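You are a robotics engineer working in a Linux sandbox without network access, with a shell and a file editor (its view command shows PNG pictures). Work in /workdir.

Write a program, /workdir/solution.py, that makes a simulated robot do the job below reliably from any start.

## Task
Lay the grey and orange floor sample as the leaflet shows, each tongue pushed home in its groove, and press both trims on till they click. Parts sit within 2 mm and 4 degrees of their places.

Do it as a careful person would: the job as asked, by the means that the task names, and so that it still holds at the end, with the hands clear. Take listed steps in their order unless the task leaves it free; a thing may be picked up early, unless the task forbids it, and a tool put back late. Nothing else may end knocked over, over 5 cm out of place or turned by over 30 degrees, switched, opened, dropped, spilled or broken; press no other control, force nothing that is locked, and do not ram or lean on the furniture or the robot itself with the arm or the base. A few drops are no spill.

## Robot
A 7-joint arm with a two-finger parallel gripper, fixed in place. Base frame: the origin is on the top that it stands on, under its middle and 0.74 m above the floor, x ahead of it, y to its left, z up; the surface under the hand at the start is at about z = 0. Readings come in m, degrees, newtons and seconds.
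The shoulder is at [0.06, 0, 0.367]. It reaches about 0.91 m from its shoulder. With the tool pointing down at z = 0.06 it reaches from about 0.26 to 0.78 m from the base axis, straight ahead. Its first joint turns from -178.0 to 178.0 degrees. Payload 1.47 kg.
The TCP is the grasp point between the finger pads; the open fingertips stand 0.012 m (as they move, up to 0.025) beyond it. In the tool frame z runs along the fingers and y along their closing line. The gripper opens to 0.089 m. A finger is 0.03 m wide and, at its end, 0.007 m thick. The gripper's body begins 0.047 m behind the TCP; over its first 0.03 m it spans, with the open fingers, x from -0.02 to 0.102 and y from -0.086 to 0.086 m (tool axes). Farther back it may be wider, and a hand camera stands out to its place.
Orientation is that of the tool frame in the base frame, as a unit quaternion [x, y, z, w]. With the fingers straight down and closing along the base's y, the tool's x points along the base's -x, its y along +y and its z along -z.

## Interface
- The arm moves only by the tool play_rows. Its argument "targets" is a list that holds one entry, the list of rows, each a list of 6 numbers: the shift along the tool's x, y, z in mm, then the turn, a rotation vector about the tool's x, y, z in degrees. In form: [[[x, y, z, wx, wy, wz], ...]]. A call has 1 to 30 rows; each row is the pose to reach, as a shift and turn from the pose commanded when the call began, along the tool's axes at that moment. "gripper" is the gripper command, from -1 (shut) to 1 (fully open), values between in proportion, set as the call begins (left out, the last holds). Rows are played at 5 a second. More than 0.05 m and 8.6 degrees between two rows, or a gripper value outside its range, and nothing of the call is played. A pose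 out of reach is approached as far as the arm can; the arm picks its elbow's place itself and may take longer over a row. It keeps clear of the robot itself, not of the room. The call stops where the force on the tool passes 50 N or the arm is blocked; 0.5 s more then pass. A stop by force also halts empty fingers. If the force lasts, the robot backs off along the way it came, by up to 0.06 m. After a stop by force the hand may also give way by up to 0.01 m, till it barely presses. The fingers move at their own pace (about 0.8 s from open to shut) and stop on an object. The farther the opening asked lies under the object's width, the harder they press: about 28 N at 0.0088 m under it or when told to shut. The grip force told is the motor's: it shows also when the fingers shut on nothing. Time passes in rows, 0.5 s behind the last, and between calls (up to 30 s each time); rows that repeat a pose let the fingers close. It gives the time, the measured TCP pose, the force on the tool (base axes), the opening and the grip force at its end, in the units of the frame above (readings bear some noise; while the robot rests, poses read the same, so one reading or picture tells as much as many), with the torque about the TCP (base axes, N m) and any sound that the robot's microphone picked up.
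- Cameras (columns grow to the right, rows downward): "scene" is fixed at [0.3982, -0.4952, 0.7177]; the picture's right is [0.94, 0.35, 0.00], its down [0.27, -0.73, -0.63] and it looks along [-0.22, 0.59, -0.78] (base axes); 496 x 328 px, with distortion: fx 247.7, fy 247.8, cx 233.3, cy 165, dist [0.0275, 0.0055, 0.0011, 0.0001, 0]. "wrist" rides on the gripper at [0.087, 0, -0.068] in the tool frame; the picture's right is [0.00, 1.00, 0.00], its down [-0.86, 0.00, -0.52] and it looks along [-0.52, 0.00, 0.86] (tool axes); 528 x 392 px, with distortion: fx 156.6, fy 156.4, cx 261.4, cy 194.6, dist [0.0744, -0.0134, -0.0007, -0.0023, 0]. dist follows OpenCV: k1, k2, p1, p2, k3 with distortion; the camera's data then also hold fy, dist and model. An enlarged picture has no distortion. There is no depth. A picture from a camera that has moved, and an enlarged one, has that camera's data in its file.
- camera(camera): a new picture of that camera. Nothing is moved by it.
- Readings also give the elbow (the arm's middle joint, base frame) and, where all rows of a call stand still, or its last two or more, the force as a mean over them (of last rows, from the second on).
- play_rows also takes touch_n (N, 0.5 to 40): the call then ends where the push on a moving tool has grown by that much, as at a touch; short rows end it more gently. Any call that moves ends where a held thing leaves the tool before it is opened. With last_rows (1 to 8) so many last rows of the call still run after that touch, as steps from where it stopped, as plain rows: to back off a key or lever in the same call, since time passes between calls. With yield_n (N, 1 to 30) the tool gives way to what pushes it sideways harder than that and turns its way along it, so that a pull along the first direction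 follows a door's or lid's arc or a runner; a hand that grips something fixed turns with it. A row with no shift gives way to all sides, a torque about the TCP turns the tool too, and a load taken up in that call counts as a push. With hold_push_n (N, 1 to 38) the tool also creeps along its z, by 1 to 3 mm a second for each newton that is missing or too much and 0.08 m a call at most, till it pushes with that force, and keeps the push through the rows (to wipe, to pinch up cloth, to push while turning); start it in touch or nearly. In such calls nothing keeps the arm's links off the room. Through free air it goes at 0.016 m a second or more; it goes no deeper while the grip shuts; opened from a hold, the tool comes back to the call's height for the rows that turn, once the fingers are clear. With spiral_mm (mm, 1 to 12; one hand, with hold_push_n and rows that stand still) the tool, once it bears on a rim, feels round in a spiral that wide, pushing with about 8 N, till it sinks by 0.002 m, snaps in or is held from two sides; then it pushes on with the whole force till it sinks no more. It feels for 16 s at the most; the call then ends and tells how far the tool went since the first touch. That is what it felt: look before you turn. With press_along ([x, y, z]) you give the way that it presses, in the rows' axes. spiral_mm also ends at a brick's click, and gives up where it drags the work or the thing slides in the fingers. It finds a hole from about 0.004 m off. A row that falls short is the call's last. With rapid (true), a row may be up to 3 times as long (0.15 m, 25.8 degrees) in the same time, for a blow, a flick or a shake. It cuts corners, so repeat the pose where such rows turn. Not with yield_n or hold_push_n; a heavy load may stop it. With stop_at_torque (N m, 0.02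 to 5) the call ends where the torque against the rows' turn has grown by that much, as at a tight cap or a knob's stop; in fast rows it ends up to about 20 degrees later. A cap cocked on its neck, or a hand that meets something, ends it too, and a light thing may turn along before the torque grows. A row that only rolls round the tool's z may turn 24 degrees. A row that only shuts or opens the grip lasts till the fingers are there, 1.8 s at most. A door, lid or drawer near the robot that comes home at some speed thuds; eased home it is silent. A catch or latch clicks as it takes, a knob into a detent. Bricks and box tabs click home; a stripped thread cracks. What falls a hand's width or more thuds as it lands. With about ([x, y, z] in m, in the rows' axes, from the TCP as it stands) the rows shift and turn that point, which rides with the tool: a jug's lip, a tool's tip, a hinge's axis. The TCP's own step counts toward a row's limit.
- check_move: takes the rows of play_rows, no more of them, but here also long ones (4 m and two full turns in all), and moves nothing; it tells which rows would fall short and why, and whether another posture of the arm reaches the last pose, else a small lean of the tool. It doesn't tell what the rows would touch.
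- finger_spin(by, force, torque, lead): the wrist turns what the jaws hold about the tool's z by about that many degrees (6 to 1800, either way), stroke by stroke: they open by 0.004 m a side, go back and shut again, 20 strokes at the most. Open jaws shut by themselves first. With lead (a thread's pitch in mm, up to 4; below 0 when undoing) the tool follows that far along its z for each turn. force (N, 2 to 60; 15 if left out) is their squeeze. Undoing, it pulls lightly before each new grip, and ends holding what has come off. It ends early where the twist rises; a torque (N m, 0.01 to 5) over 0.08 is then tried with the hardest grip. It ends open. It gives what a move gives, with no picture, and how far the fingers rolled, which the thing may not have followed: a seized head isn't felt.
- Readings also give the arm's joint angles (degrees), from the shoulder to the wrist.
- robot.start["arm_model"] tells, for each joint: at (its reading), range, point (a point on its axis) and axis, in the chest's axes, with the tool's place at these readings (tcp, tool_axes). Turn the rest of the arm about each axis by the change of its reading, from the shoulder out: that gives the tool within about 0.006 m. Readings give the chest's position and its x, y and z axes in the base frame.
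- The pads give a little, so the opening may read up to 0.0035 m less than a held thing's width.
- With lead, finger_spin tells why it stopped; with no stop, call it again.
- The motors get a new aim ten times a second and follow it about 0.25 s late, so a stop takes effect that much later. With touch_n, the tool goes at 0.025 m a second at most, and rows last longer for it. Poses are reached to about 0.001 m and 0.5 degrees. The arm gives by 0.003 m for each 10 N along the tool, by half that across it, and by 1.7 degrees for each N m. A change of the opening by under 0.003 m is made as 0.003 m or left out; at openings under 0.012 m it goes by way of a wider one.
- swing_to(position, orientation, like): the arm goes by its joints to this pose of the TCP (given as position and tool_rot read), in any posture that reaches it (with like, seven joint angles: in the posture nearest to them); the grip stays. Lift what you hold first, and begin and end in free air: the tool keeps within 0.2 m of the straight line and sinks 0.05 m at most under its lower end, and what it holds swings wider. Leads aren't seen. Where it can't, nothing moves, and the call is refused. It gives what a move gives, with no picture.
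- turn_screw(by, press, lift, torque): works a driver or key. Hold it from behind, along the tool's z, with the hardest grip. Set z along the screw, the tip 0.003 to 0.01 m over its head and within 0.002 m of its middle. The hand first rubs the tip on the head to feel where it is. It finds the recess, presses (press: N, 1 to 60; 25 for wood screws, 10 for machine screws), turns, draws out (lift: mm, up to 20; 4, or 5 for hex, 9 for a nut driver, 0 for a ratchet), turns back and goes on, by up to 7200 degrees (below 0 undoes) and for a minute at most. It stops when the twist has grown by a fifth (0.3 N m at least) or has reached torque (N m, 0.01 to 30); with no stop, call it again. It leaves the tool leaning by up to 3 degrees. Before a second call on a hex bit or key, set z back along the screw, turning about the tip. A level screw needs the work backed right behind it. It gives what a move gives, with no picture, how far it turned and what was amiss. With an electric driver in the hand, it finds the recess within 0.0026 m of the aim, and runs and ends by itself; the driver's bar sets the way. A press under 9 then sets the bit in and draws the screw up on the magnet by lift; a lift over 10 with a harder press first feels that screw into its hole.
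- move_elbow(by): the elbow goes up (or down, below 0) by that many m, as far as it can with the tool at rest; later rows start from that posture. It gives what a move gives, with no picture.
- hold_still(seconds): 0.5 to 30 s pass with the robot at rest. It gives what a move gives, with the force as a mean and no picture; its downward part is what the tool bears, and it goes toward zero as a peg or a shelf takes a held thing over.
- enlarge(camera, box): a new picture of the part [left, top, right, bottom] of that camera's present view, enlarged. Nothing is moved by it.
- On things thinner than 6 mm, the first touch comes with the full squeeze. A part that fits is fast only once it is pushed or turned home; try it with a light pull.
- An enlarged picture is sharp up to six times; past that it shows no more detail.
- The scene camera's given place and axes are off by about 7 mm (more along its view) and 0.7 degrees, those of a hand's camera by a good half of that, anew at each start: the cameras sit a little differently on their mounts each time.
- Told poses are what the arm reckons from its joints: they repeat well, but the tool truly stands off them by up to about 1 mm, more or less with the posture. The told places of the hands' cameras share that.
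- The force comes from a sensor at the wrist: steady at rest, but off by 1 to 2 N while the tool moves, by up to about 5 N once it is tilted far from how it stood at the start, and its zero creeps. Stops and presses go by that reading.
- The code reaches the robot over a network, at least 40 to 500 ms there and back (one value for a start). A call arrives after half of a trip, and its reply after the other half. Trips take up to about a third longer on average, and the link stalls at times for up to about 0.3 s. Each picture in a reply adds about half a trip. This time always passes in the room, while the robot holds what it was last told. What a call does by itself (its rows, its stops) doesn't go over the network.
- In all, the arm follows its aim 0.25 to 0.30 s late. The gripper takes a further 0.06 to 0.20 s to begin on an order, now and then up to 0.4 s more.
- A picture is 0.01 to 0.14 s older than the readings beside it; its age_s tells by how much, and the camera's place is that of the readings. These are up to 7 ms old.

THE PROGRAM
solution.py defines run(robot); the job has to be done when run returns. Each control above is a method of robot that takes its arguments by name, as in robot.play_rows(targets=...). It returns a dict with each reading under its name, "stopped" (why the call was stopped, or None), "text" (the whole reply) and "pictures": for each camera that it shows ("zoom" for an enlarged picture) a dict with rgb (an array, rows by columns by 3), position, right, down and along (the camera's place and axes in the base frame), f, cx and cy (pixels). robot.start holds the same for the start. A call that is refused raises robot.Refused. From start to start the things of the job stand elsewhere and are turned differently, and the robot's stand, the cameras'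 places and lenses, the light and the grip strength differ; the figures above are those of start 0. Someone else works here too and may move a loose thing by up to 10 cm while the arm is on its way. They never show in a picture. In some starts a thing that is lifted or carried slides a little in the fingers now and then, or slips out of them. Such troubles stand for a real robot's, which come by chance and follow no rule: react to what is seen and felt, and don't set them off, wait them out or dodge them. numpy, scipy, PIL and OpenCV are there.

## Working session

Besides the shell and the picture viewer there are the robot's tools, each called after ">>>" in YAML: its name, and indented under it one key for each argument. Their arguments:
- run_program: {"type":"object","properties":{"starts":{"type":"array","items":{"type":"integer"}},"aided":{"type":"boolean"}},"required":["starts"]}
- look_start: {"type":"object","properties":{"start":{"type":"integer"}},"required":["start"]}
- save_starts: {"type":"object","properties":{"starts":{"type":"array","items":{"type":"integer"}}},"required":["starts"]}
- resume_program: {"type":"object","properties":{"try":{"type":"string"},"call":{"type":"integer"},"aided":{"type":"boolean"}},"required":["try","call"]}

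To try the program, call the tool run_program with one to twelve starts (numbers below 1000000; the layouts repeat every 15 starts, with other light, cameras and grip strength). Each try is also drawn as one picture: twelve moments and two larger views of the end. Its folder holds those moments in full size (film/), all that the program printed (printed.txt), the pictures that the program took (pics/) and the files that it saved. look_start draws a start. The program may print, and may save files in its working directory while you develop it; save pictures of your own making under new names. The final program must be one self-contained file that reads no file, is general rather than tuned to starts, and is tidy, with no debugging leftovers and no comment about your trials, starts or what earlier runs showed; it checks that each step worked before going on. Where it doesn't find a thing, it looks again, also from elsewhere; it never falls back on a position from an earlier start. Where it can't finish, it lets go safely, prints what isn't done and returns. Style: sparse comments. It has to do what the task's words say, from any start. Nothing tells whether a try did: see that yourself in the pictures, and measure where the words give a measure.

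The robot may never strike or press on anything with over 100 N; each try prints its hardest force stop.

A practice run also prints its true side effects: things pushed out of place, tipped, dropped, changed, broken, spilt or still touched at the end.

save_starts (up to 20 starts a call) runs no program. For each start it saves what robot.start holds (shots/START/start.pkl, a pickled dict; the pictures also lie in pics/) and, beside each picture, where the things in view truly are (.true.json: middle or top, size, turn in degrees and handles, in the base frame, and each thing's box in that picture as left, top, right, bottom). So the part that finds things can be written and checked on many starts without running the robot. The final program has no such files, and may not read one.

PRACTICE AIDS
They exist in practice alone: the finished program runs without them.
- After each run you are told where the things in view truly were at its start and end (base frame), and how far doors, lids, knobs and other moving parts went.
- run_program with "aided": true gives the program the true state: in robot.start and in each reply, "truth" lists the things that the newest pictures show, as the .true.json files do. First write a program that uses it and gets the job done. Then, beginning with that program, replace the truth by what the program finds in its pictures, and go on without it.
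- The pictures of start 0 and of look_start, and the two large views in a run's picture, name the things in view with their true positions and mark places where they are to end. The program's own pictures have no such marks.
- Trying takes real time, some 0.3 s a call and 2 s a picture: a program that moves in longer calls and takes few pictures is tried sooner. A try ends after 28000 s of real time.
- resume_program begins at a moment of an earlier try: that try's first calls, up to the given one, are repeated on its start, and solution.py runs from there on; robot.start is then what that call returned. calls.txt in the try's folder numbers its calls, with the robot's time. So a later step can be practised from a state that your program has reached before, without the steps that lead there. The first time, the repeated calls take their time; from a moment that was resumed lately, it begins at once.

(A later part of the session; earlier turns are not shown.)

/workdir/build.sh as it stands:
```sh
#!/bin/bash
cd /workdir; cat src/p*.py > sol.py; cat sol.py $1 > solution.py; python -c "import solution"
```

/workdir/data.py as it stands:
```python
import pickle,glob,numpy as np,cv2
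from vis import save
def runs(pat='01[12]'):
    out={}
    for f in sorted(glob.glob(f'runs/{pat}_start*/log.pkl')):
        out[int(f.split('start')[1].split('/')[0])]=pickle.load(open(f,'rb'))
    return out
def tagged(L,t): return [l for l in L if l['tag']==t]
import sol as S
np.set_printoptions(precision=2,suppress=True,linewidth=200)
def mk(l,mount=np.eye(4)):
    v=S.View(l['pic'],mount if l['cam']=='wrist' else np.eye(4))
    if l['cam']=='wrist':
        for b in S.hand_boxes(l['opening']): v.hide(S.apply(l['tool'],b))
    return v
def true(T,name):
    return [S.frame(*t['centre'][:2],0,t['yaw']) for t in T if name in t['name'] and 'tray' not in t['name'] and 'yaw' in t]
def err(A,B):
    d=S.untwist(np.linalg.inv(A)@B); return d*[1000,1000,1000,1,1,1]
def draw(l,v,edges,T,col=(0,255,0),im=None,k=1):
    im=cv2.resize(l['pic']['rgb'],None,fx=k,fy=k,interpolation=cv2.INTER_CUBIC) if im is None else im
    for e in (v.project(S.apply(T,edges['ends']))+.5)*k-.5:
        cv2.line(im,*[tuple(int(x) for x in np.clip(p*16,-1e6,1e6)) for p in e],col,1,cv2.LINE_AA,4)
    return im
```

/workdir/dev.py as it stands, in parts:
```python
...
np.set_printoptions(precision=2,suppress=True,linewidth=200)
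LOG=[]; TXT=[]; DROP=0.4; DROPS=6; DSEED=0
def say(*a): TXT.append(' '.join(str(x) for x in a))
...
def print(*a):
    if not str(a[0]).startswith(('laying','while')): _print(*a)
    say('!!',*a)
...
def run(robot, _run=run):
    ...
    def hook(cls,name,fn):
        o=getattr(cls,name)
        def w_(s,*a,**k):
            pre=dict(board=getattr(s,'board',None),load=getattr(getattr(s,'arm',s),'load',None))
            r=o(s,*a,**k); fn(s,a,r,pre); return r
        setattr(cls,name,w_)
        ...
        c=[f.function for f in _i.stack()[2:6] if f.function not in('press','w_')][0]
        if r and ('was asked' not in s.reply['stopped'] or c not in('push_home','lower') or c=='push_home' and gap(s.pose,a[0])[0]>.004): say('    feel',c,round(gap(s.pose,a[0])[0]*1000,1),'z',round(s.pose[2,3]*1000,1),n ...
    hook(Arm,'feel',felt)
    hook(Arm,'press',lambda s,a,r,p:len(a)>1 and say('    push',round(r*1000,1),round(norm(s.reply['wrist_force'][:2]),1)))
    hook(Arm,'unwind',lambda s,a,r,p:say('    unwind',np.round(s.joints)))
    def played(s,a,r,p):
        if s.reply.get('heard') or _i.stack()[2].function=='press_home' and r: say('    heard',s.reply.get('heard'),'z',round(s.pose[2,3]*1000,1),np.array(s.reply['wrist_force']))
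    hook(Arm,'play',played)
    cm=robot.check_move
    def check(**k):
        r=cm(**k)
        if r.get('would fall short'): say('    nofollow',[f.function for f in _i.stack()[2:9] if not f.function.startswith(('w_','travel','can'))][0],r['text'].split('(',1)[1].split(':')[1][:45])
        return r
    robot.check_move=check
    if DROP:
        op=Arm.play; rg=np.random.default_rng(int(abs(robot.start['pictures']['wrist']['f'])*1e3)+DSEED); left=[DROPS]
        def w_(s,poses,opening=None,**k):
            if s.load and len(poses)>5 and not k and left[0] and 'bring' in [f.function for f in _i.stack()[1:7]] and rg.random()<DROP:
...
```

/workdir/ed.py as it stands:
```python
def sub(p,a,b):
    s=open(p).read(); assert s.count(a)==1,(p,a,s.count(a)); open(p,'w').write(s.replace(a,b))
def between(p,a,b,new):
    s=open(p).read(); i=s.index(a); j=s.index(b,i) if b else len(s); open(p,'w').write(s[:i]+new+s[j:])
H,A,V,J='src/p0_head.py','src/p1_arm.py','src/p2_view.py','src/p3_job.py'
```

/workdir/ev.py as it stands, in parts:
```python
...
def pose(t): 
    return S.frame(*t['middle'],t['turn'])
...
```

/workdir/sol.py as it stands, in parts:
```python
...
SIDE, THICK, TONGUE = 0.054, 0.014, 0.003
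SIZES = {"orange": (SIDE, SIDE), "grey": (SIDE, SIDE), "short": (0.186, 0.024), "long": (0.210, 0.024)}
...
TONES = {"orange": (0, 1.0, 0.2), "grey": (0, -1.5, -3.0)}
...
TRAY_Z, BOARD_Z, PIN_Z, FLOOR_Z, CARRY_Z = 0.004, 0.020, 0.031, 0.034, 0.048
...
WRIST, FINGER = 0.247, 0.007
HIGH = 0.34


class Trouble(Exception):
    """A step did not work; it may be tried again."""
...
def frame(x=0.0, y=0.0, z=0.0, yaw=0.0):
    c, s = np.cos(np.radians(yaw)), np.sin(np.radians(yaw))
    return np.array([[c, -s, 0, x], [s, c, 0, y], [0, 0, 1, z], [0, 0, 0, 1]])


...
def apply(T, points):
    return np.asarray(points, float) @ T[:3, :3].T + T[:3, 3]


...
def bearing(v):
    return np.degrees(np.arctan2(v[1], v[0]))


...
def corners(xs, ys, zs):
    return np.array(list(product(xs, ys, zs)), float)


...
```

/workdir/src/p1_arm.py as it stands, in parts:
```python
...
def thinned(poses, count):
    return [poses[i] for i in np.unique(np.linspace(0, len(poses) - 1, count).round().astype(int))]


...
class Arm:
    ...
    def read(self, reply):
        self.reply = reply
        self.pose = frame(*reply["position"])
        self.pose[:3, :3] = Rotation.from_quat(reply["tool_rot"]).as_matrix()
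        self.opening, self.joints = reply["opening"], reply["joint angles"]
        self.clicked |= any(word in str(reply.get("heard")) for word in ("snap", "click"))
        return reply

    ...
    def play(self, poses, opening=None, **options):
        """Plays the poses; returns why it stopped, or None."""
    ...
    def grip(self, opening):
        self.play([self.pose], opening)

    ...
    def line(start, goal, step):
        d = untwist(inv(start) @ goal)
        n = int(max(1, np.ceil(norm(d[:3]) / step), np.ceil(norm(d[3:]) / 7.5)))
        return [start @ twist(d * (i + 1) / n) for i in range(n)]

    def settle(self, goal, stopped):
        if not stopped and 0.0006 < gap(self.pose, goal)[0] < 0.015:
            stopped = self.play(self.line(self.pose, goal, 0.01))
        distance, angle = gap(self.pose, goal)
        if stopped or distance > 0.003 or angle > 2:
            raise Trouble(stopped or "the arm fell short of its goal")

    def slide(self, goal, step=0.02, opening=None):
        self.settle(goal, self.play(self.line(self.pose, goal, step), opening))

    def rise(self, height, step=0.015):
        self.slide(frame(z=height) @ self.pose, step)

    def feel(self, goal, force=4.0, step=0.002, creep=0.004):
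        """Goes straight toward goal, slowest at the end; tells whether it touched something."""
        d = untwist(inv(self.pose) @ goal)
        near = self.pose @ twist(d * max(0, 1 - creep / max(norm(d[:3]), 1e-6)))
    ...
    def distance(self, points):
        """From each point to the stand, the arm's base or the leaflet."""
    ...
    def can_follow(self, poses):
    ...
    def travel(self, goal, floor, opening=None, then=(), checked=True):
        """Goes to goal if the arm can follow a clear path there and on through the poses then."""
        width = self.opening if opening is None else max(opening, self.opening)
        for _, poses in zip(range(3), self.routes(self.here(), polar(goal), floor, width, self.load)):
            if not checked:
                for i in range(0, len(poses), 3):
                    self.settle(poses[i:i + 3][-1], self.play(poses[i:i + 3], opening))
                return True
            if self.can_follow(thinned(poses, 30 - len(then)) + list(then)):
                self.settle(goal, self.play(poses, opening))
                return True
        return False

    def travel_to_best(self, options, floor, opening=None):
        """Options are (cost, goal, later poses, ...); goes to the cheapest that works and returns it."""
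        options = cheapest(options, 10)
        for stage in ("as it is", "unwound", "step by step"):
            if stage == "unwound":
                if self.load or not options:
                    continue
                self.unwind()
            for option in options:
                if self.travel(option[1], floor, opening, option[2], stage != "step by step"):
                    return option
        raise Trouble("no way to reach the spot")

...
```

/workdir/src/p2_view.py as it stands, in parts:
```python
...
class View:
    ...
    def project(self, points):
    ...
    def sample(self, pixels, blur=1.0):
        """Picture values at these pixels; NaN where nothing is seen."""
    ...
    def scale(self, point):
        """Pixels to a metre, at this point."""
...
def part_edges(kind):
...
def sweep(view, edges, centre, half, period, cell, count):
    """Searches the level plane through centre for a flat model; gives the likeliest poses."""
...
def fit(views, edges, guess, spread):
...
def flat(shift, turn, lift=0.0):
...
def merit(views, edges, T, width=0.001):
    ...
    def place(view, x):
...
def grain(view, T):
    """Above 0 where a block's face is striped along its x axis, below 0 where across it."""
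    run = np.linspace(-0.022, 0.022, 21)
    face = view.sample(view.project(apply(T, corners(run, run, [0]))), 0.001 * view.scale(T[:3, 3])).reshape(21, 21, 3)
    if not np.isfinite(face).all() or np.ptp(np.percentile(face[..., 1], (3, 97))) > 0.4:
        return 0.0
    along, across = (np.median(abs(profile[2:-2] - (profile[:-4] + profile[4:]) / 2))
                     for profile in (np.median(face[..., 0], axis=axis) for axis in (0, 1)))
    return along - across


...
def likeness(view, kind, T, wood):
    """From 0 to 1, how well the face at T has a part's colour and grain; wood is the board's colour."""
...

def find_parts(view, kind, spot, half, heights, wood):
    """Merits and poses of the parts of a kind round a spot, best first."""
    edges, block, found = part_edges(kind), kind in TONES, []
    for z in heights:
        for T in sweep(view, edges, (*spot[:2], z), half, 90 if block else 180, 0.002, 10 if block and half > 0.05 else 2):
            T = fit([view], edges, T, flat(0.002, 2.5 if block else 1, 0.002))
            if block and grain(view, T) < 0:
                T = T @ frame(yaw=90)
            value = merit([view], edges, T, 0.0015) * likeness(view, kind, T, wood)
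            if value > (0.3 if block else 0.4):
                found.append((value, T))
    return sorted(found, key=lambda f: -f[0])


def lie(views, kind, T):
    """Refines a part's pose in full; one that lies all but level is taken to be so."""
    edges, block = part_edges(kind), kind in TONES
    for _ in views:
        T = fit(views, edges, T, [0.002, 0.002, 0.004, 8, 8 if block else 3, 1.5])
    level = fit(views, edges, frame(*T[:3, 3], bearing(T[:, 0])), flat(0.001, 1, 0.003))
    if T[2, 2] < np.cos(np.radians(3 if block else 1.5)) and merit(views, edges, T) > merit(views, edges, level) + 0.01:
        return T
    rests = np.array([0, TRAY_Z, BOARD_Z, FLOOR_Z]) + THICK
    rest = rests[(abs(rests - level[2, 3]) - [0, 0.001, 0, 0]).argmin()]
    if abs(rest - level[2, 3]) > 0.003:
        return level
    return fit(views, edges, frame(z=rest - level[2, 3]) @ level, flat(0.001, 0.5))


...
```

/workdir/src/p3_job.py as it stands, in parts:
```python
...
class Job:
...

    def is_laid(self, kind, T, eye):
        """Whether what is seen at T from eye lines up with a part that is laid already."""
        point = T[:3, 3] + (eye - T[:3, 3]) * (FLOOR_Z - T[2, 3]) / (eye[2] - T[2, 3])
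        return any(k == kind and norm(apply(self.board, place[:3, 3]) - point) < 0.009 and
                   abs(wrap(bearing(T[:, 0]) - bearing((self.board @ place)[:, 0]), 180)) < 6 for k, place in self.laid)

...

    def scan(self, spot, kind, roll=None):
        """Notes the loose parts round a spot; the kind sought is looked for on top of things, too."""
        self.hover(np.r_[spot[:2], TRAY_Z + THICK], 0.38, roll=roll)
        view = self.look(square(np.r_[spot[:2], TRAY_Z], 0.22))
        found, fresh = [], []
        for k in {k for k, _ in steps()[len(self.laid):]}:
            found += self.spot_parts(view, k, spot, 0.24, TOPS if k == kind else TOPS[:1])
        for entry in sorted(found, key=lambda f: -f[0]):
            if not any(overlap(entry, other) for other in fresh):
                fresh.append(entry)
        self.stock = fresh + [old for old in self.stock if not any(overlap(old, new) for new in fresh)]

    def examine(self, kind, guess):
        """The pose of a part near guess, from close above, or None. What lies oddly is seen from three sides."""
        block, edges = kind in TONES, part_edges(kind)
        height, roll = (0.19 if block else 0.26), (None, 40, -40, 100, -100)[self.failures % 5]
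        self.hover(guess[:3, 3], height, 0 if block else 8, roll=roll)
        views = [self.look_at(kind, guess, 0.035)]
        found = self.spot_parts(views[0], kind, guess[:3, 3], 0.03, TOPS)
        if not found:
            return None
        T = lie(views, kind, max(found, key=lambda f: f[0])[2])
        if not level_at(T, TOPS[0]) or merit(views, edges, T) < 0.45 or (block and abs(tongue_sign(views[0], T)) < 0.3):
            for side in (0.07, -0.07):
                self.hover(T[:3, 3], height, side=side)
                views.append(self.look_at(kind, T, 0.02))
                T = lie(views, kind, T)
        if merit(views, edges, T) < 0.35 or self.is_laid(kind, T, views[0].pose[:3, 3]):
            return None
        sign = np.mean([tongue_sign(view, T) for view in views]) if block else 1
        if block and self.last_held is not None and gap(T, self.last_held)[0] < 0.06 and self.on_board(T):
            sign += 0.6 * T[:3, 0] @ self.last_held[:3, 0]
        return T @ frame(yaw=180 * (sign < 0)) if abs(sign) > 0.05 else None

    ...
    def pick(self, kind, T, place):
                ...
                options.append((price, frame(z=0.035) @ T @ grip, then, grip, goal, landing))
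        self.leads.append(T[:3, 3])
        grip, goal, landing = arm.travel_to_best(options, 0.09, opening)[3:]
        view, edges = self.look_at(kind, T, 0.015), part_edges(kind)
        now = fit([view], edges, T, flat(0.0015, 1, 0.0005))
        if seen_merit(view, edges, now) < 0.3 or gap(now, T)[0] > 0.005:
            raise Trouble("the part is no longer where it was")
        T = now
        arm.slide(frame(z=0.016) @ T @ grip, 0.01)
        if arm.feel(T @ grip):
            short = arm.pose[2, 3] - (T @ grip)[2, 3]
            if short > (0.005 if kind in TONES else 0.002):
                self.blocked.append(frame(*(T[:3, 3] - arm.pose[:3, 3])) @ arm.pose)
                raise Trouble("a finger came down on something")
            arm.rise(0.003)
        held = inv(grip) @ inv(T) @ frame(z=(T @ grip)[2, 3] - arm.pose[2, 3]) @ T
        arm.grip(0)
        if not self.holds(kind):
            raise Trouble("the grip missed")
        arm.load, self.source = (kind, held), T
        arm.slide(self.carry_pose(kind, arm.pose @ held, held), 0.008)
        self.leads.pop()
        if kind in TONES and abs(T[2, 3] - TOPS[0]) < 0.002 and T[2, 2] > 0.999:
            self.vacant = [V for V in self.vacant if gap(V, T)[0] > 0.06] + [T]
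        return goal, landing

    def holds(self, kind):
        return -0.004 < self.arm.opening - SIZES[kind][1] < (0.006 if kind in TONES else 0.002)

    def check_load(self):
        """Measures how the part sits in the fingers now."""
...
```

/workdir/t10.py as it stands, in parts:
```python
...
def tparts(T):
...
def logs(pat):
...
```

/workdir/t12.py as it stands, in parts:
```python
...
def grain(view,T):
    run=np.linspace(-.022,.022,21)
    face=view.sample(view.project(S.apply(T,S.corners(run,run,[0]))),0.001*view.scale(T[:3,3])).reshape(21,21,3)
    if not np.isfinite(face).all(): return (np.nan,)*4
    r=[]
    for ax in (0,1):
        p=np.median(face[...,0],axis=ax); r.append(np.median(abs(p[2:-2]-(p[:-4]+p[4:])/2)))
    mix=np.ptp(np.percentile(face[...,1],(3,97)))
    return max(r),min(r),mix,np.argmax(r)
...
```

View /workdir/runs/021_start8/film.png

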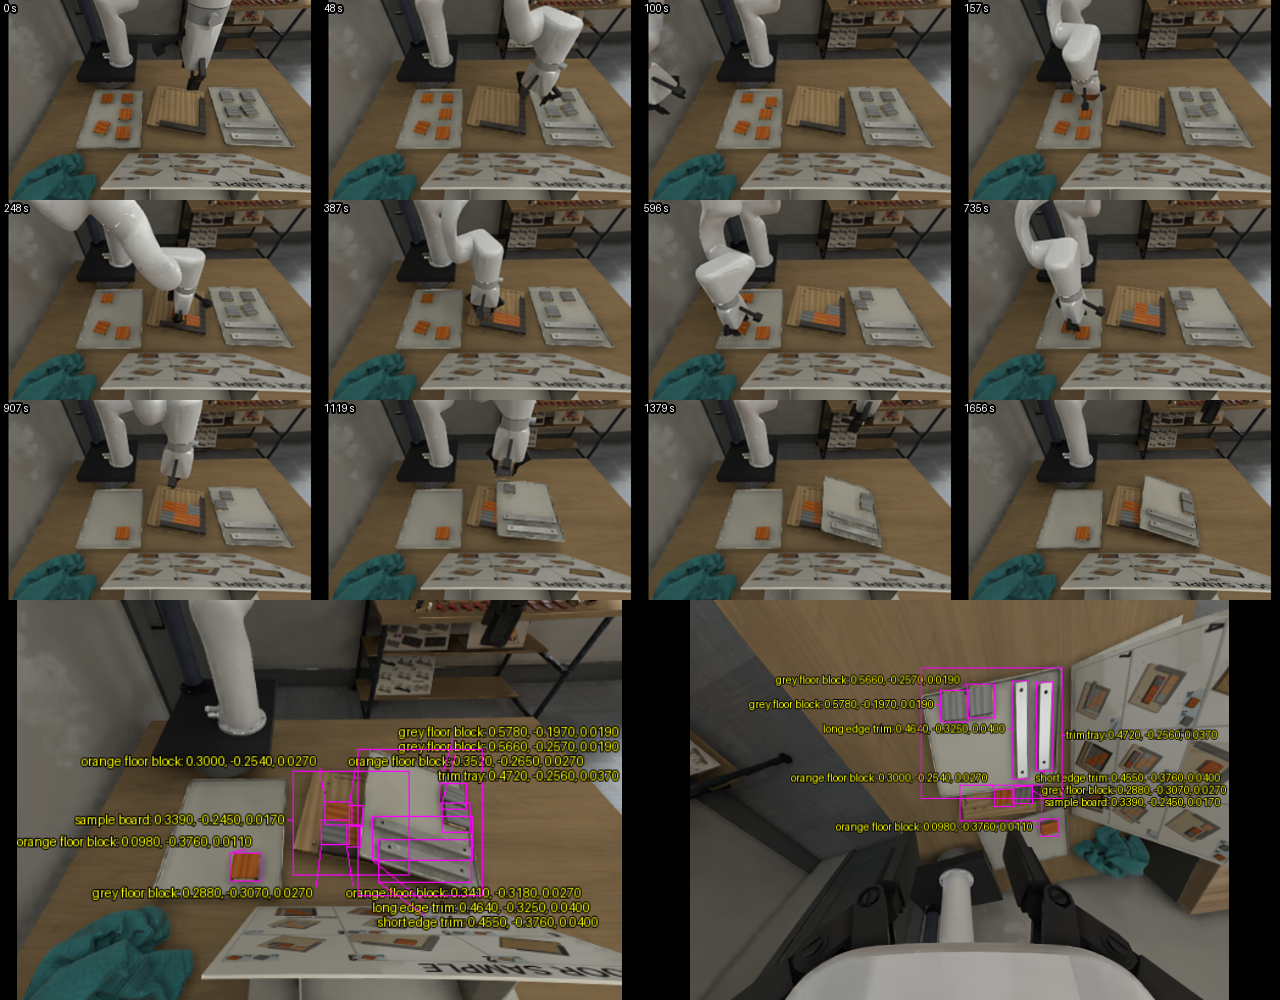

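```bash
cd /workdir && cat > t30.py <<'E'
from t10 import *
import time
for run,idx in (('021_start12',(42,44,55,93,101)),('021_start14',(83,94,141))):
    L=list(logs(run))[0][1]
    for i in idx:
        l=L[i]; v=mk(l,l['mount']); c=l['pts'].mean(0); B=l['board']; eye=v.pose[:3,3]
        print(run,i,len(l['laid']),'eye',S.apply(np.linalg.inv(B),eye)*1000)
        for k in ('grey','orange'):
            for val,T in S.find_parts(v,k,c,.24,S.TOPS,l['wood']):
                P=np.linalg.inv(B)@T
                p=T[:3,3]+(eye-T[:3,3])*(S.FLOOR_Z-T[2,3])/(eye[2]-T[2,3])
                if abs(P[:2,3]).max()<.14: print('   ',k,round(val,2),P[:3,3]*1000,round(S.bearing(P[:,0])),S.apply(np.linalg.inv(B),p)[:2]*1000)
E
python t30.py
```

```text
021_start12 42 3 eye [-124.59   59.27  397.71]
    grey 0.75 [39.62 69.71 34.2 ] -180 [39.53 69.7 ]
    grey 0.74 [35.67 69.72 44.31] -179 [40.17 70.01]
    grey 0.73 [39.7  69.64 34.21] -176 [39.62 69.64]
    grey 0.61 [45.67 68.85 19.79] -180 [39.1  68.48]
    grey 0.48 [34.7  91.51 44.96] -178 [39.47 92.47]
    grey 0.47 [39.15 92.44 34.25] -175 [39.08 92.43]
    grey 0.42 [45.41 95.66 20.45] -177 [39.13 94.31]
    grey 0.41 [39.71 93.31 33.92] 179 [39.49 93.27]
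    grey 0.36 [46.73 94.61 18.83] 174 [39.69 93.16]
    grey 0.36 [31.76 68.21 51.83] -168 [39.64 68.66]
    orange 0.52 [-71.01  68.87  48.57] -179 [-68.83  69.26]
    orange 0.48 [-20.21  69.12  48.5 ] -180 [-15.99  69.52]
    orange 0.39 [-15.38  70.4   35.56] -180 [-15.03  70.43]
    orange 0.39 [-69.9   70.24  35.  ] 180 [-69.81  70.25]
    orange 0.3 [-9.45 72.15 19.62] -180 [-13.95  71.65]
021_start12 44 3 eye [  5.72 136.59 398.72]
    grey 0.72 [39.11 69.64 34.95] -180 [39.17 69.53]
    grey 0.71 [38.49 71.85 44.59] -180 [39.44 69.98]
    grey 0.7 [39.15 69.31 34.38] -176 [39.15 69.31]
    grey 0.69 [39.9  66.92 23.17] -180 [38.88 69.  ]
    grey 0.68 [37.75 71.98 47.32] 174 [38.93 69.6 ]
    grey 0.66 [38.18 71.91 47.05] -174 [39.34 69.58]
    grey 0.44 [38.8  92.95 47.54] 174 [40.04 91.31]
    grey 0.42 [39.31 93.39 34.4 ] 178 [39.31 93.38]
    grey 0.42 [38.54 94.26 34.99] -176 [38.59 94.19]
    grey 0.41 [37.26 96.02 48.14] -173 [38.5  94.43]
    grey 0.4 [40.51 92.73 20.36] 177 [39.22 94.36]
    orange 0.53 [-65.9   71.62  48.39] -180 [-68.77  69.03]
    orange 0.51 [-14.84  71.97  47.94] -180 [-15.64  69.48]
    orange 0.36 [-69.39  70.08  35.76] 180 [-69.67  69.83]
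    orange 0.35 [-14.74  70.44  35.01] -180 [-14.77  70.32]
    orange 0.3 [-14.51  68.68  18.2 ] -180 [-13.65  71.57]
021_start12 55 3 eye [-104.05   34.99  398.21]
    grey 0.77 [39.45 69.49 33.67] -180 [39.17 69.42]
    grey 0.76 [36.55 68.95 41.44] -180 [39.33 69.62]
    grey 0.75 [39.27 69.13 34.09] -177 [39.16 69.1 ]
    grey 0.69 [34.31 67.69 48.19] -173 [39.77 68.98]
    grey 0.63 [44.06 69.63 21.15] -180 [38.86 68.41]
    grey 0.43 [35.8  91.05 42.43] -179 [38.96 92.32]
    grey 0.42 [44.62 96.2  20.38] -179 [39.11 93.93]
    grey 0.41 [39.46 93.17 33.26] -180 [39.01 92.99]
    orange 0.55 [-70.46  67.55  48.23] -180 [-69.13  68.84]
    orange 0.53 [-19.56  67.9   47.89] -180 [-16.3   69.16]
    orange 0.44 [-15.77  69.9   35.76] -180 [-15.43  70.03]
    orange 0.36 [-70.15  69.52  35.87] -180 [-70.01  69.66]
021_start12 93 6 eye [-347.5   -43.67  397.74]
    grey 0.77 [-68.71  15.24  35.91] 180 [-68.08  15.38]
    grey 0.75 [-56.82  17.02  21.1 ] 177 [-67.63  14.76]
    grey 0.69 [-55.35  16.89  19.5 ] -171 [-67.4  14.4]
    grey 0.55 [-68.86  12.5   36.42] 165 [-67.84  12.71]
    grey 0.5 [-79.19  13.67  48.17] -179 [-69.15  15.81]
    grey 0.38 [-99.53  11.21  48.18] -169 [-90.26  13.26]
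021_start12 101 6 eye [-222.15  -18.33  399.02]
    grey 0.78 [39.98 69.68 35.17] -180 [40.03 69.69]
    grey 0.78 [-68.86  15.27  35.52] -180 [-68.68  15.31]
    grey 0.76 [31.73 67.3  47.09] 180 [40.38 70.22]
    grey 0.75 [-63.6   16.62  24.02] -179 [-68.28  15.58]
    grey 0.75 [38.64 69.09 36.52] 174 [39.66 69.43]
    grey 0.72 [29.46 66.34 49.54] 172 [39.85 69.84]
    grey 0.71 [50.36 72.26 20.31] 180 [39.72 68.72]
    grey 0.71 [30.13 66.35 49.06] -172 [40.19 69.73]
    grey 0.71 [-73.64  14.28  46.61] -175 [-68.8   15.35]
    grey 0.7 [-74.49  13.92  46.81] 180 [-69.59  14.99]
    grey 0.65 [50.01 71.92 20.84] -173 [39.74 68.52]
    grey 0.62 [40.22 67.56 35.15] -170 [40.25 67.57]
    grey 0.53 [39.93 91.54 35.61] 177 [40.29 91.69]
    grey 0.52 [30.46 86.94 48.77] 179 [40.32 91.05]
    grey 0.49 [50.03 97.37 20.31] 178 [39.4  92.85]
    grey 0.38 [-96.78  14.16  48.55] 177 [-91.97  15.4 ]
    grey 0.36 [-94.04  13.3   35.95] -171 [-93.74  13.37]
    grey 0.35 [-88.95  18.01  21.29] 176 [-93.82  16.68]
    grey 0.35 [-93.96  15.85  36.19] 175 [-93.57  15.95]
    grey 0.32 [29.66 88.43 48.  ] -171 [38.92 92.36]
    orange 0.49 [-69.65  70.13  35.96] -178 [-69.28  70.34]
    orange 0.49 [-74.23  67.06  48.76] -179 [-68.47  70.39]
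    orange 0.48 [50.41 15.21 19.82] 179 [39.42 13.85]
    orange 0.45 [-65.05  73.28  22.81] -179 [-70.19  70.29]
    orange 0.45 [38.01 15.17 35.81] 180 [38.51 15.23]
    orange 0.42 [-70.24  69.39  35.46] 173 [-70.09  69.48]
    orange 0.41 [-76.15  66.9   49.41] 173 [-70.18  70.38]
    orange 0.39 [29.12 13.94 47.23] 180 [37.78 15.05]
    orange 0.33 [-25.89  65.68  50.89] 177 [-16.99  69.49]
021_start14 83 5 eye [-61.36  44.77 398.82]
    grey 0.79 [-69.41  14.51  33.2 ] 0 [-69.36  14.68]
    grey 0.76 [-69.28  13.83  24.71] 0 [-69.05  14.7 ]
    grey 0.76 [39.72 68.82 34.44] 0 [39.49 68.76]
    grey 0.74 [37.28 68.58 44.32] 1 [39.8  69.18]
    grey 0.73 [42.87 68.85 20.98] 1 [38.93 67.94]
    grey 0.7 [35.79 68.02 47.76] -6 [39.25 68.85]
    grey 0.7 [39.16 67.41 35.3 ] -6 [39.17 67.41]
    grey 0.56 [-68.6   14.56  50.05] -11 [-68.91  13.28]
    grey 0.51 [39.59 92.62 34.55] 0 [39.39 92.53]
    grey 0.5 [36.66 90.4  45.59] 0 [39.52 91.73]
    grey 0.47 [-68.76  16.24  51.9 ] 9 [-69.12  14.87]
    grey 0.45 [43.02 95.38 20.64] -1 [38.99 93.43]
    grey 0.4 [-91.16  15.43  44.83] -1 [-91.96  14.64]
    grey 0.4 [44.44 69.35 18.26] -16 [39.72 68.26]
    grey 0.36 [-94.11  12.99  19.72] 6 [-92.77  14.29]
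    grey 0.35 [-92.84  14.46  34.48] 1 [-92.77  14.52]
    orange 0.61 [-68.92  68.45  49.21] 0 [-69.22  69.4 ]
    orange 0.58 [-16.02  16.38  49.37] 0 [-14.19  15.23]
    orange 0.45 [-15.36  14.57  36.2 ] 0 [-15.24  14.49]
    orange 0.43 [-69.9   68.8   36.17] 7 [-69.92  68.86]
    orange 0.42 [-69.62  68.95  39.9 ] 0 [-69.72  69.27]
    orange 0.37 [-17.52  68.08  49.48] 0 [-15.74  69.03]
    orange 0.37 [-71.17  69.58  25.97] 0 [-70.92  68.96]
    orange 0.34 [-16.78  46.02  49.28] 3 [-15.    46.07]
021_start14 94 6 eye [-64.45 -43.97 399.66]
    grey 0.82 [39.69 70.4  34.39] 0 [39.42 70.11]
    grey 0.8 [39.3  70.09 35.34] -4 [39.3  70.09]
    grey 0.79 [42.87 73.92 21.07] 0 [38.83 69.47]
    grey 0.79 [-69.24  15.61  34.38] 0 [-69.23  15.46]
    grey 0.77 [-69.03  17.31  24.12] 0 [-68.9   15.48]
    grey 0.76 [-69.48  14.18  43.1 ] 0 [-69.59  15.45]
    grey 0.76 [36.93 67.73 44.62] 0 [39.58 70.65]
    grey 0.71 [34.9  66.04 48.79] -7 [38.71 70.26]
    grey 0.69 [36.39 64.86 49.42] 9 [40.45 69.23]
    grey 0.64 [-68.76  12.24  50.03] -9 [-68.94  14.61]
    grey 0.54 [36.61 87.33 46.63] -3 [39.84 91.53]
    grey 0.52 [43.38 99.38 20.39] 3 [39.14 93.73]
    grey 0.5 [39.72 92.42 35.22] -2 [39.69 92.38]
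    grey 0.5 [38.91 93.66 34.64] 6 [38.71 93.39]
    grey 0.41 [35.27 87.95 48.31] 7 [38.95 92.83]
    grey 0.38 [-92.46  15.23  34.82] 2 [-92.42  15.14]
    orange 0.56 [-69.11  66.53  48.94] 0 [-69.29  70.82]
    orange 0.54 [35.1  13.69 46.99] 1 [38.38 15.6 ]
    orange 0.48 [38.84 15.53 36.17] 0 [39.08 15.66]
    orange 0.46 [-16.25  13.67  49.02] 0 [-14.37  15.92]
    orange 0.46 [-68.92  66.4   49.18] -5 [-69.1   70.76]
    orange 0.44 [-69.7   70.92  35.11] -8 [-69.7   70.85]
    orange 0.4 [-70.03  69.85  37.7 ] 0 [-70.07  70.6 ]
    orange 0.38 [-71.4   73.94  22.79] 1 [-71.17  70.01]
    orange 0.37 [-16.9   44.32  48.65] 2 [-15.09  47.67]
    orange 0.36 [42.83 17.53 24.32] 1 [39.68 15.72]
    orange 0.34 [-17.8   65.37  50.3 ] 1 [-15.8   70.05]
    orange 0.3 [-15.19  47.53  36.8 ] 1 [-14.99  47.9 ]
021_start14 141 8 eye [-12.9  -51.97 399.99]
    grey 0.81 [40.84 73.75 22.58] 0 [39.04 69.53]
    grey 0.79 [39.35 70.21 34.64] 0 [39.27 70.01]
    grey 0.78 [39.31 70.09 34.76] -3 [39.25 69.94]
    grey 0.75 [38.04 67.3  45.05] 0 [39.45 70.6 ]
    grey 0.71 [36.97 65.18 49.59] -8 [39.01 69.99]
    grey 0.57 [-14.58 -38.15  22.3 ] 0 [-14.53 -38.63]
    grey 0.51 [40.84 99.04 21.04] 1 [38.83 93.38]
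    grey 0.49 [38.73 92.57 35.18] 4 [38.73 92.55]
    grey 0.45 [-15.29 -38.85  34.01] 0 [-15.28 -38.9 ]
    grey 0.44 [-16.03 -39.24  45.03] -3 [-16.11 -38.89]
    grey 0.43 [-71.23  19.3   19.77] 1 [-68.86  16.41]
    grey 0.41 [-69.71  15.74  33.75] 1 [-69.48  15.47]
    grey 0.38 [37.2  87.46 46.69] 4 [38.82 91.98]
    grey 0.36 [-68.32  12.33  46.94] 2 [-70.16  14.46]
    orange 0.57 [-67.58  66.23  48.22] 1 [-69.6   70.59]
    orange 0.55 [36.96 12.72 47.86] 1 [38.75 15.04]
    orange 0.52 [-67.52  65.76  48.79] 6 [-69.63  70.31]
    orange 0.5 [-14.66  13.64  48.62] 0 [-14.73  16.14]
    orange 0.44 [-68.46  65.73  49.26] -7 [-70.68  70.43]
    orange 0.43 [-70.04  69.71  37.13] 1 [-70.34  70.35]
    orange 0.38 [-73.5   73.93  22.2 ] 1 [-71.41  69.59]
    orange 0.37 [39.25 14.96 36.77] 0 [39.48 15.25]
    orange 0.37 [-15.23  43.8   49.07] 2 [-15.32  47.58]
    orange 0.36 [42.15 17.42 23.73] 0 [40.46 15.3 ]
    orange 0.33 [-74.27  77.84  21.04] -18 [-71.98  72.98]
    orange 0.32 [-15.76  64.99  50.08] 1 [-15.88  69.95]
```

```bash
cd /workdir && cat > t31.py <<'E'
from t10 import *
def spread(v,T):
    run=np.linspace(-.022,.022,21)
    f=v.sample(v.project(S.apply(T,S.corners(run,run,[0]))),.001*v.scale(T[:3,3])).reshape(21,21,3)
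    if not np.isfinite(f).all(): return np.nan
    return np.ptp(np.percentile(f[...,0],(10,90)))
R={}
for name,L in logs('02[01]*'):
    for i,l in enumerate(L):
        if l['tag'] in('scan','examine') and l['truth'] and i%2==0:
            v=mk(l,l['mount'])
            for k,Q,t in tparts(l['truth']):
                if k in('grey','orange') and t<1:
                    p=v.project(Q[:3,3])
                    if (p>25).all() and (p<np.array(v.image.shape[1::-1])-25).all() and Q[2,3]<.02:
                        R.setdefault((k,l['tag']),[]).append(spread(v,Q))
            for k,P in l['laid']:
                if k=='grey' and P[1,3]>.06: R.setdefault(('half',l['tag']),[]).append(spread(v,l['board']@P@S.frame(0,.023)))
for k,x in sorted(R.items()):
    x=np.array(x); x=x[np.isfinite(x)]; print(k,len(x),np.percentile(x,(0,5,50,95,99,100)))
E
python t31.py
```

```text
('grey', 'examine') 36 [0.13 0.14 0.16 0.19 0.2  0.21]
('grey', 'scan') 43 [0.12 0.13 0.16 0.17 0.18 0.18]
('half', 'examine') 69 [0.56 0.57 0.6  0.69 0.72 0.73]
('half', 'scan') 77 [0.58 0.59 0.65 0.7  0.73 0.74]
('orange', 'examine') 61 [0.1  0.15 0.18 0.39 0.43 0.44]
('orange', 'scan') 106 [0.1  0.11 0.16 0.33 0.39 0.44]
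```

```bash
cd /workdir && python - <<'E'
from ed import *
sub(V,'''    if not np.isfinite(face).all() or np.ptp(np.percentile(face[..., 1], (3, 97))) > 0.4:
        return 0.0
''','''    if not np.isfinite(face).all():
        return 0.0
    if np.ptp(np.percentile(face[..., 0], (10, 90))) > 0.48 or np.ptp(np.percentile(face[..., 1], (3, 97))) > 0.4:
        return 0.0
''')
sub(V,'''    face = view.sample(view.project(apply(T, corners(run, run, [0]))), 0.001 * view.scale(T[:3, 3])).reshape(21, 21, 3)
''','''    points = apply(T, corners(run, run, [0])).reshape(21, 21, 3)
    face = view.sample(view.project(points), 0.001 * view.scale(T[:3, 3]))
''')
between(V,'def find_parts(','def lie(','''def find_parts(view, kind, spot, half, heights, wood, possible):
    """Merits and poses of the parts of a kind round a spot, among the poses that are possible."""
    edges, block, found = part_edges(kind), kind in TONES, []
    for z in heights:
        poses = sweep(view, edges, (*spot[:2], z), half, 90 if block else 180, 0.002, 30)
        for T in [T for T in poses if possible(T)][:10 if block and half > 0.05 else 2]:
            T = fit([view], edges, T, flat(0.002, 2.5 if block else 1, 0.002))
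            if block and grain(view, T) < 0:
                T = T @ frame(yaw=90)
            value = merit([view], edges, T, 0.0015) * likeness(view, kind, T, wood)
            if value > (0.3 if block else 0.42):
                found.append((value, T))
    return found


''')
between(J,'    def is_laid(','    def scan(','''    def is_free(self, T):
        """Whether a part's middle can be at T, outside the board, the fence and what is laid."""
        x, y, z = apply(inv(self.board) @ T, (0, 0, -THICK / 2))
        built = x < -0.096 and y > -0.066 or y > 0.096 and x < 0.066
        built |= any((abs(apply(inv(P), (x, y, z))[:2]) < np.array(SIZES[k]) / 2 + 0.002).all() for k, P in self.laid)
        return max(abs(x), abs(y)) > 0.12 or z > (FLOOR_Z if built else BOARD_Z)

    def spot_parts(self, view, kind, spot, half, heights):
        """Sightings of loose parts; those that line up with a laid part count for less."""
        eye, found = view.pose[:3, 3], []
        for value, T in find_parts(view, kind, spot, half, heights, self.wood, self.is_free):
            behind = apply(inv(self.board), T[:3, 3] + (eye - T[:3, 3]) * (FLOOR_Z - T[2, 3]) / (eye[2] - T[2, 3]))
            lined_up = any(k == kind and norm(place[:3, 3] - behind) < 0.009 for k, place in self.laid)
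            if self.arm.distance(np.linspace(T[:3, 3], eye, 40)).min() > 0:
                found.append((value / 2 if lined_up else value, kind, T))
        return found

''')
sub(J,'''        if merit(views, edges, T) < 0.35 or self.is_laid(kind, T, views[0].pose[:3, 3]):''','''        if merit(views, edges, T) < (0.35 if block else 0.45) or not self.is_free(T):''')
sub(J,'''        arm.slide(frame(z=0.016) @ T @ grip, 0.01)
        if arm.feel(T @ grip):
            short = arm.pose[2, 3] - (T @ grip)[2, 3]
            if short > (0.005 if kind in TONES else 0.002):
                self.blocked.append(frame(*(T[:3, 3] - arm.pose[:3, 3])) @ arm.pose)
                raise Trouble("a finger came down on something")
            arm.rise(0.003)
        held = inv(grip) @ inv(T) @ frame(z=(T @ grip)[2, 3] - arm.pose[2, 3]) @ T
        arm.grip(0)
        if not self.holds(kind):
            raise Trouble("the grip missed")
''','''        self.blocked.append(frame(*(T - T @ grip)[:3, 3]) @ T @ grip)
        arm.slide(frame(z=0.016) @ T @ grip, 0.005, touch_n=GUARD)
        if arm.feel(T @ grip):
            if arm.pose[2, 3] - (T @ grip)[2, 3] > (0.005 if kind in TONES else 0.002):
                raise Trouble("a finger came down on something")
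            arm.rise(0.003)
        held = inv(grip) @ inv(T) @ frame(z=(T @ grip)[2, 3] - arm.pose[2, 3]) @ T
        arm.grip(0)
        if not self.holds(kind):
            raise Trouble("the fingers did not shut on the part alone")
        self.blocked.pop()
''')
sub(J,'''< (0.006 if kind in TONES else 0.002)

''','''< (0.0048 if kind in TONES else 0.0015)

''')
sub(H,'HIGH = 0.34\n','LOW, HIGH = 0.09, 0.34\nGUARD = 12\n')
sub(A,'''    def slide(self, goal, step=0.02, opening=None):
        self.settle(goal, self.play(self.line(self.pose, goal, step), opening))
''','''    def slide(self, goal, step, **options):
        self.settle(goal, self.play(self.line(self.pose, goal, step), **options))
''')
sub(A,'''            if not checked:
                for i in range(0, len(poses), 3):
                    self.settle(poses[i:i + 3][-1], self.play(poses[i:i + 3], opening))
                return True
            if self.can_follow(thinned(poses, 30 - len(then)) + list(then)):
                self.settle(goal, self.play(poses, opening))
                return True
        return False
''','''            if not checked or self.can_follow(thinned(poses, 30 - len(then)) + list(then)):
                self.follow(poses, opening, 20 if checked else 3)
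                return True
        return False

    def follow(self, poses, opening, stride):
        """Plays a path; where it comes down among the things, it goes slowly and stops at a touch."""
        heights = np.array([T[2, 3] for T in [self.pose] + poses])
        brisk = np.nonzero(heights > min(heights[-1] + 0.01, LOW - 0.001))[0].max(initial=-1)
        brisk = len(poses) if brisk < 0 else brisk
        for i in range(0, brisk, stride):
            part = poses[i:min(i + stride, brisk)]
            stopped = self.play(part, opening)
            if stopped or stride < 20 or i + stride >= len(poses):
                self.settle(part[-1], stopped)
        if brisk < len(poses):
            self.settle(poses[-1], self.play(poses[brisk:], opening, touch_n=GUARD))
''')
E
grep -n "0\.09\b" src/p3_job.py src/p1_arm.py
```

```text
src/p3_job.py:96:        arm.travel_to_best(options, 0.09)
src/p3_job.py:99:            arm.travel_to_best(options, 0.09)
src/p3_job.py:315:        grip, goal, landing = arm.travel_to_best(options, 0.09, opening)[3:]
```

```bash
cd /workdir && python - <<'E'
from ed import *
between(A,'    def follow(','    def travel_to_best(','''    def follow(self, poses, opening, stride):
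        """Plays a path; where it comes down among the things, it goes slowly and stops at a touch."""
        brisk = max((i for i, T in enumerate([self.pose] + poses) if T[2, 3] > LOW - 0.001), default=len(poses))
        for i in range(0, brisk, stride):
            part = poses[i:brisk][:stride]
            self.settle(part[-1], self.play(part, opening))
        if poses[brisk:]:
            self.settle(poses[-1], self.play(poses[brisk:], opening, touch_n=GUARD))

''')
sub(A,'20 if checked else 3','len(poses) if checked else 3')
s=open(J).read().replace('travel_to_best(options, 0.09','travel_to_best(options, LOW'); open(J,'w').write(s)
sub('dev.py','DROP=0.4','DROP=0')
sub('dev.py',"    cm=robot.check_move\n","""    def rd(s,a,r,p):
        st=str(r.get('stopped') or '')
        if norm(r['wrist_force'])>15 or st and 'was asked' not in st: say('    STOP',st[:110],np.array(r['wrist_force']),'z',round(s.pose[2,3]*1000),[f.function for f in _i.stack()[2:10] if not f.function.startswith(('w_','<'))][:5])
    hook(Arm,'read',rd)
    cm=robot.check_move
""")
E
grep -n "\.slide(" src/*.py; ./build.sh dev.py; cat st.py; grep -h "heard" runs/021_start{2,11,13}/log.txt
```

```text
src/p1_arm.py:82:        self.slide(frame(z=height) @ self.pose, step)
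src/p3_job.py:105:            self.arm.slide(frame(z=HIGH - self.arm.pose[2, 3]) @ self.arm.pose, 0.03)
src/p3_job.py:322:        arm.slide(frame(z=0.016) @ T @ grip, 0.005, touch_n=GUARD)
src/p3_job.py:333:        arm.slide(self.carry_pose(kind, arm.pose @ held, held), 0.008)
src/p3_job.py:364:        arm.slide(frame(z=FLOOR_Z + 0.004 - bottom) @ goal @ inv(held), 0.006)
import re,glob,sys,numpy as np
np.set_printoptions(precision=2,suppress=True,linewidth=200)
num=lambda s:np.array([float(x) for x in re.findall(r'-?\d+\.?\d*',s)])
I=[];P=[];Lw=[];Bf=0;Bt=0
for f in sorted(sum([glob.glob(f'runs/{p}*/log.txt') for p in sys.argv[1:]],[])):
    kind=''
    for l in open(f):
        m=re.search(r'examine #\d+ (\w+)',l)
        if m: kind=m[1]
        if l.startswith('  held'):
            v=num(l[l.index('['):l.index(']')])
            if abs(v[:3]).max()>2.5 or abs(v[3:]).max()>2 or not abs(v).max(): print(f.split('/')[1],kind,l.strip())
        if l.startswith('  inspect') and '[' in l and kind in('orange','grey'): I.append(num(l[l.index('['):]))
        if l.startswith('    push'): P.append(num(l))
        if l.startswith('  board'): Bf+='False' in l; Bt+=1
q=[0,2,10,50,90,98,100]
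print('inspect',len(I)); print(np.percentile(I,q,axis=0).T[[0,1,3]]); print('push',len(P)); print(np.percentile(P,q,axis=0).T); print('board false',Bf,Bt)
    heard snap z 58.6 [-0.2  0.1 -0.1]
    heard snap z 58.8 [-1.1 -0.2  2.3]
    heard snap z 58.5 [2.3 0.8 0.7]
    heard snap z 58.5 [2.  1.1 0.6]
    heard snap z 58.6 [-0.5  1.   1.2]
    heard snap z 58.5 [0.4 0.3 0.9]
```

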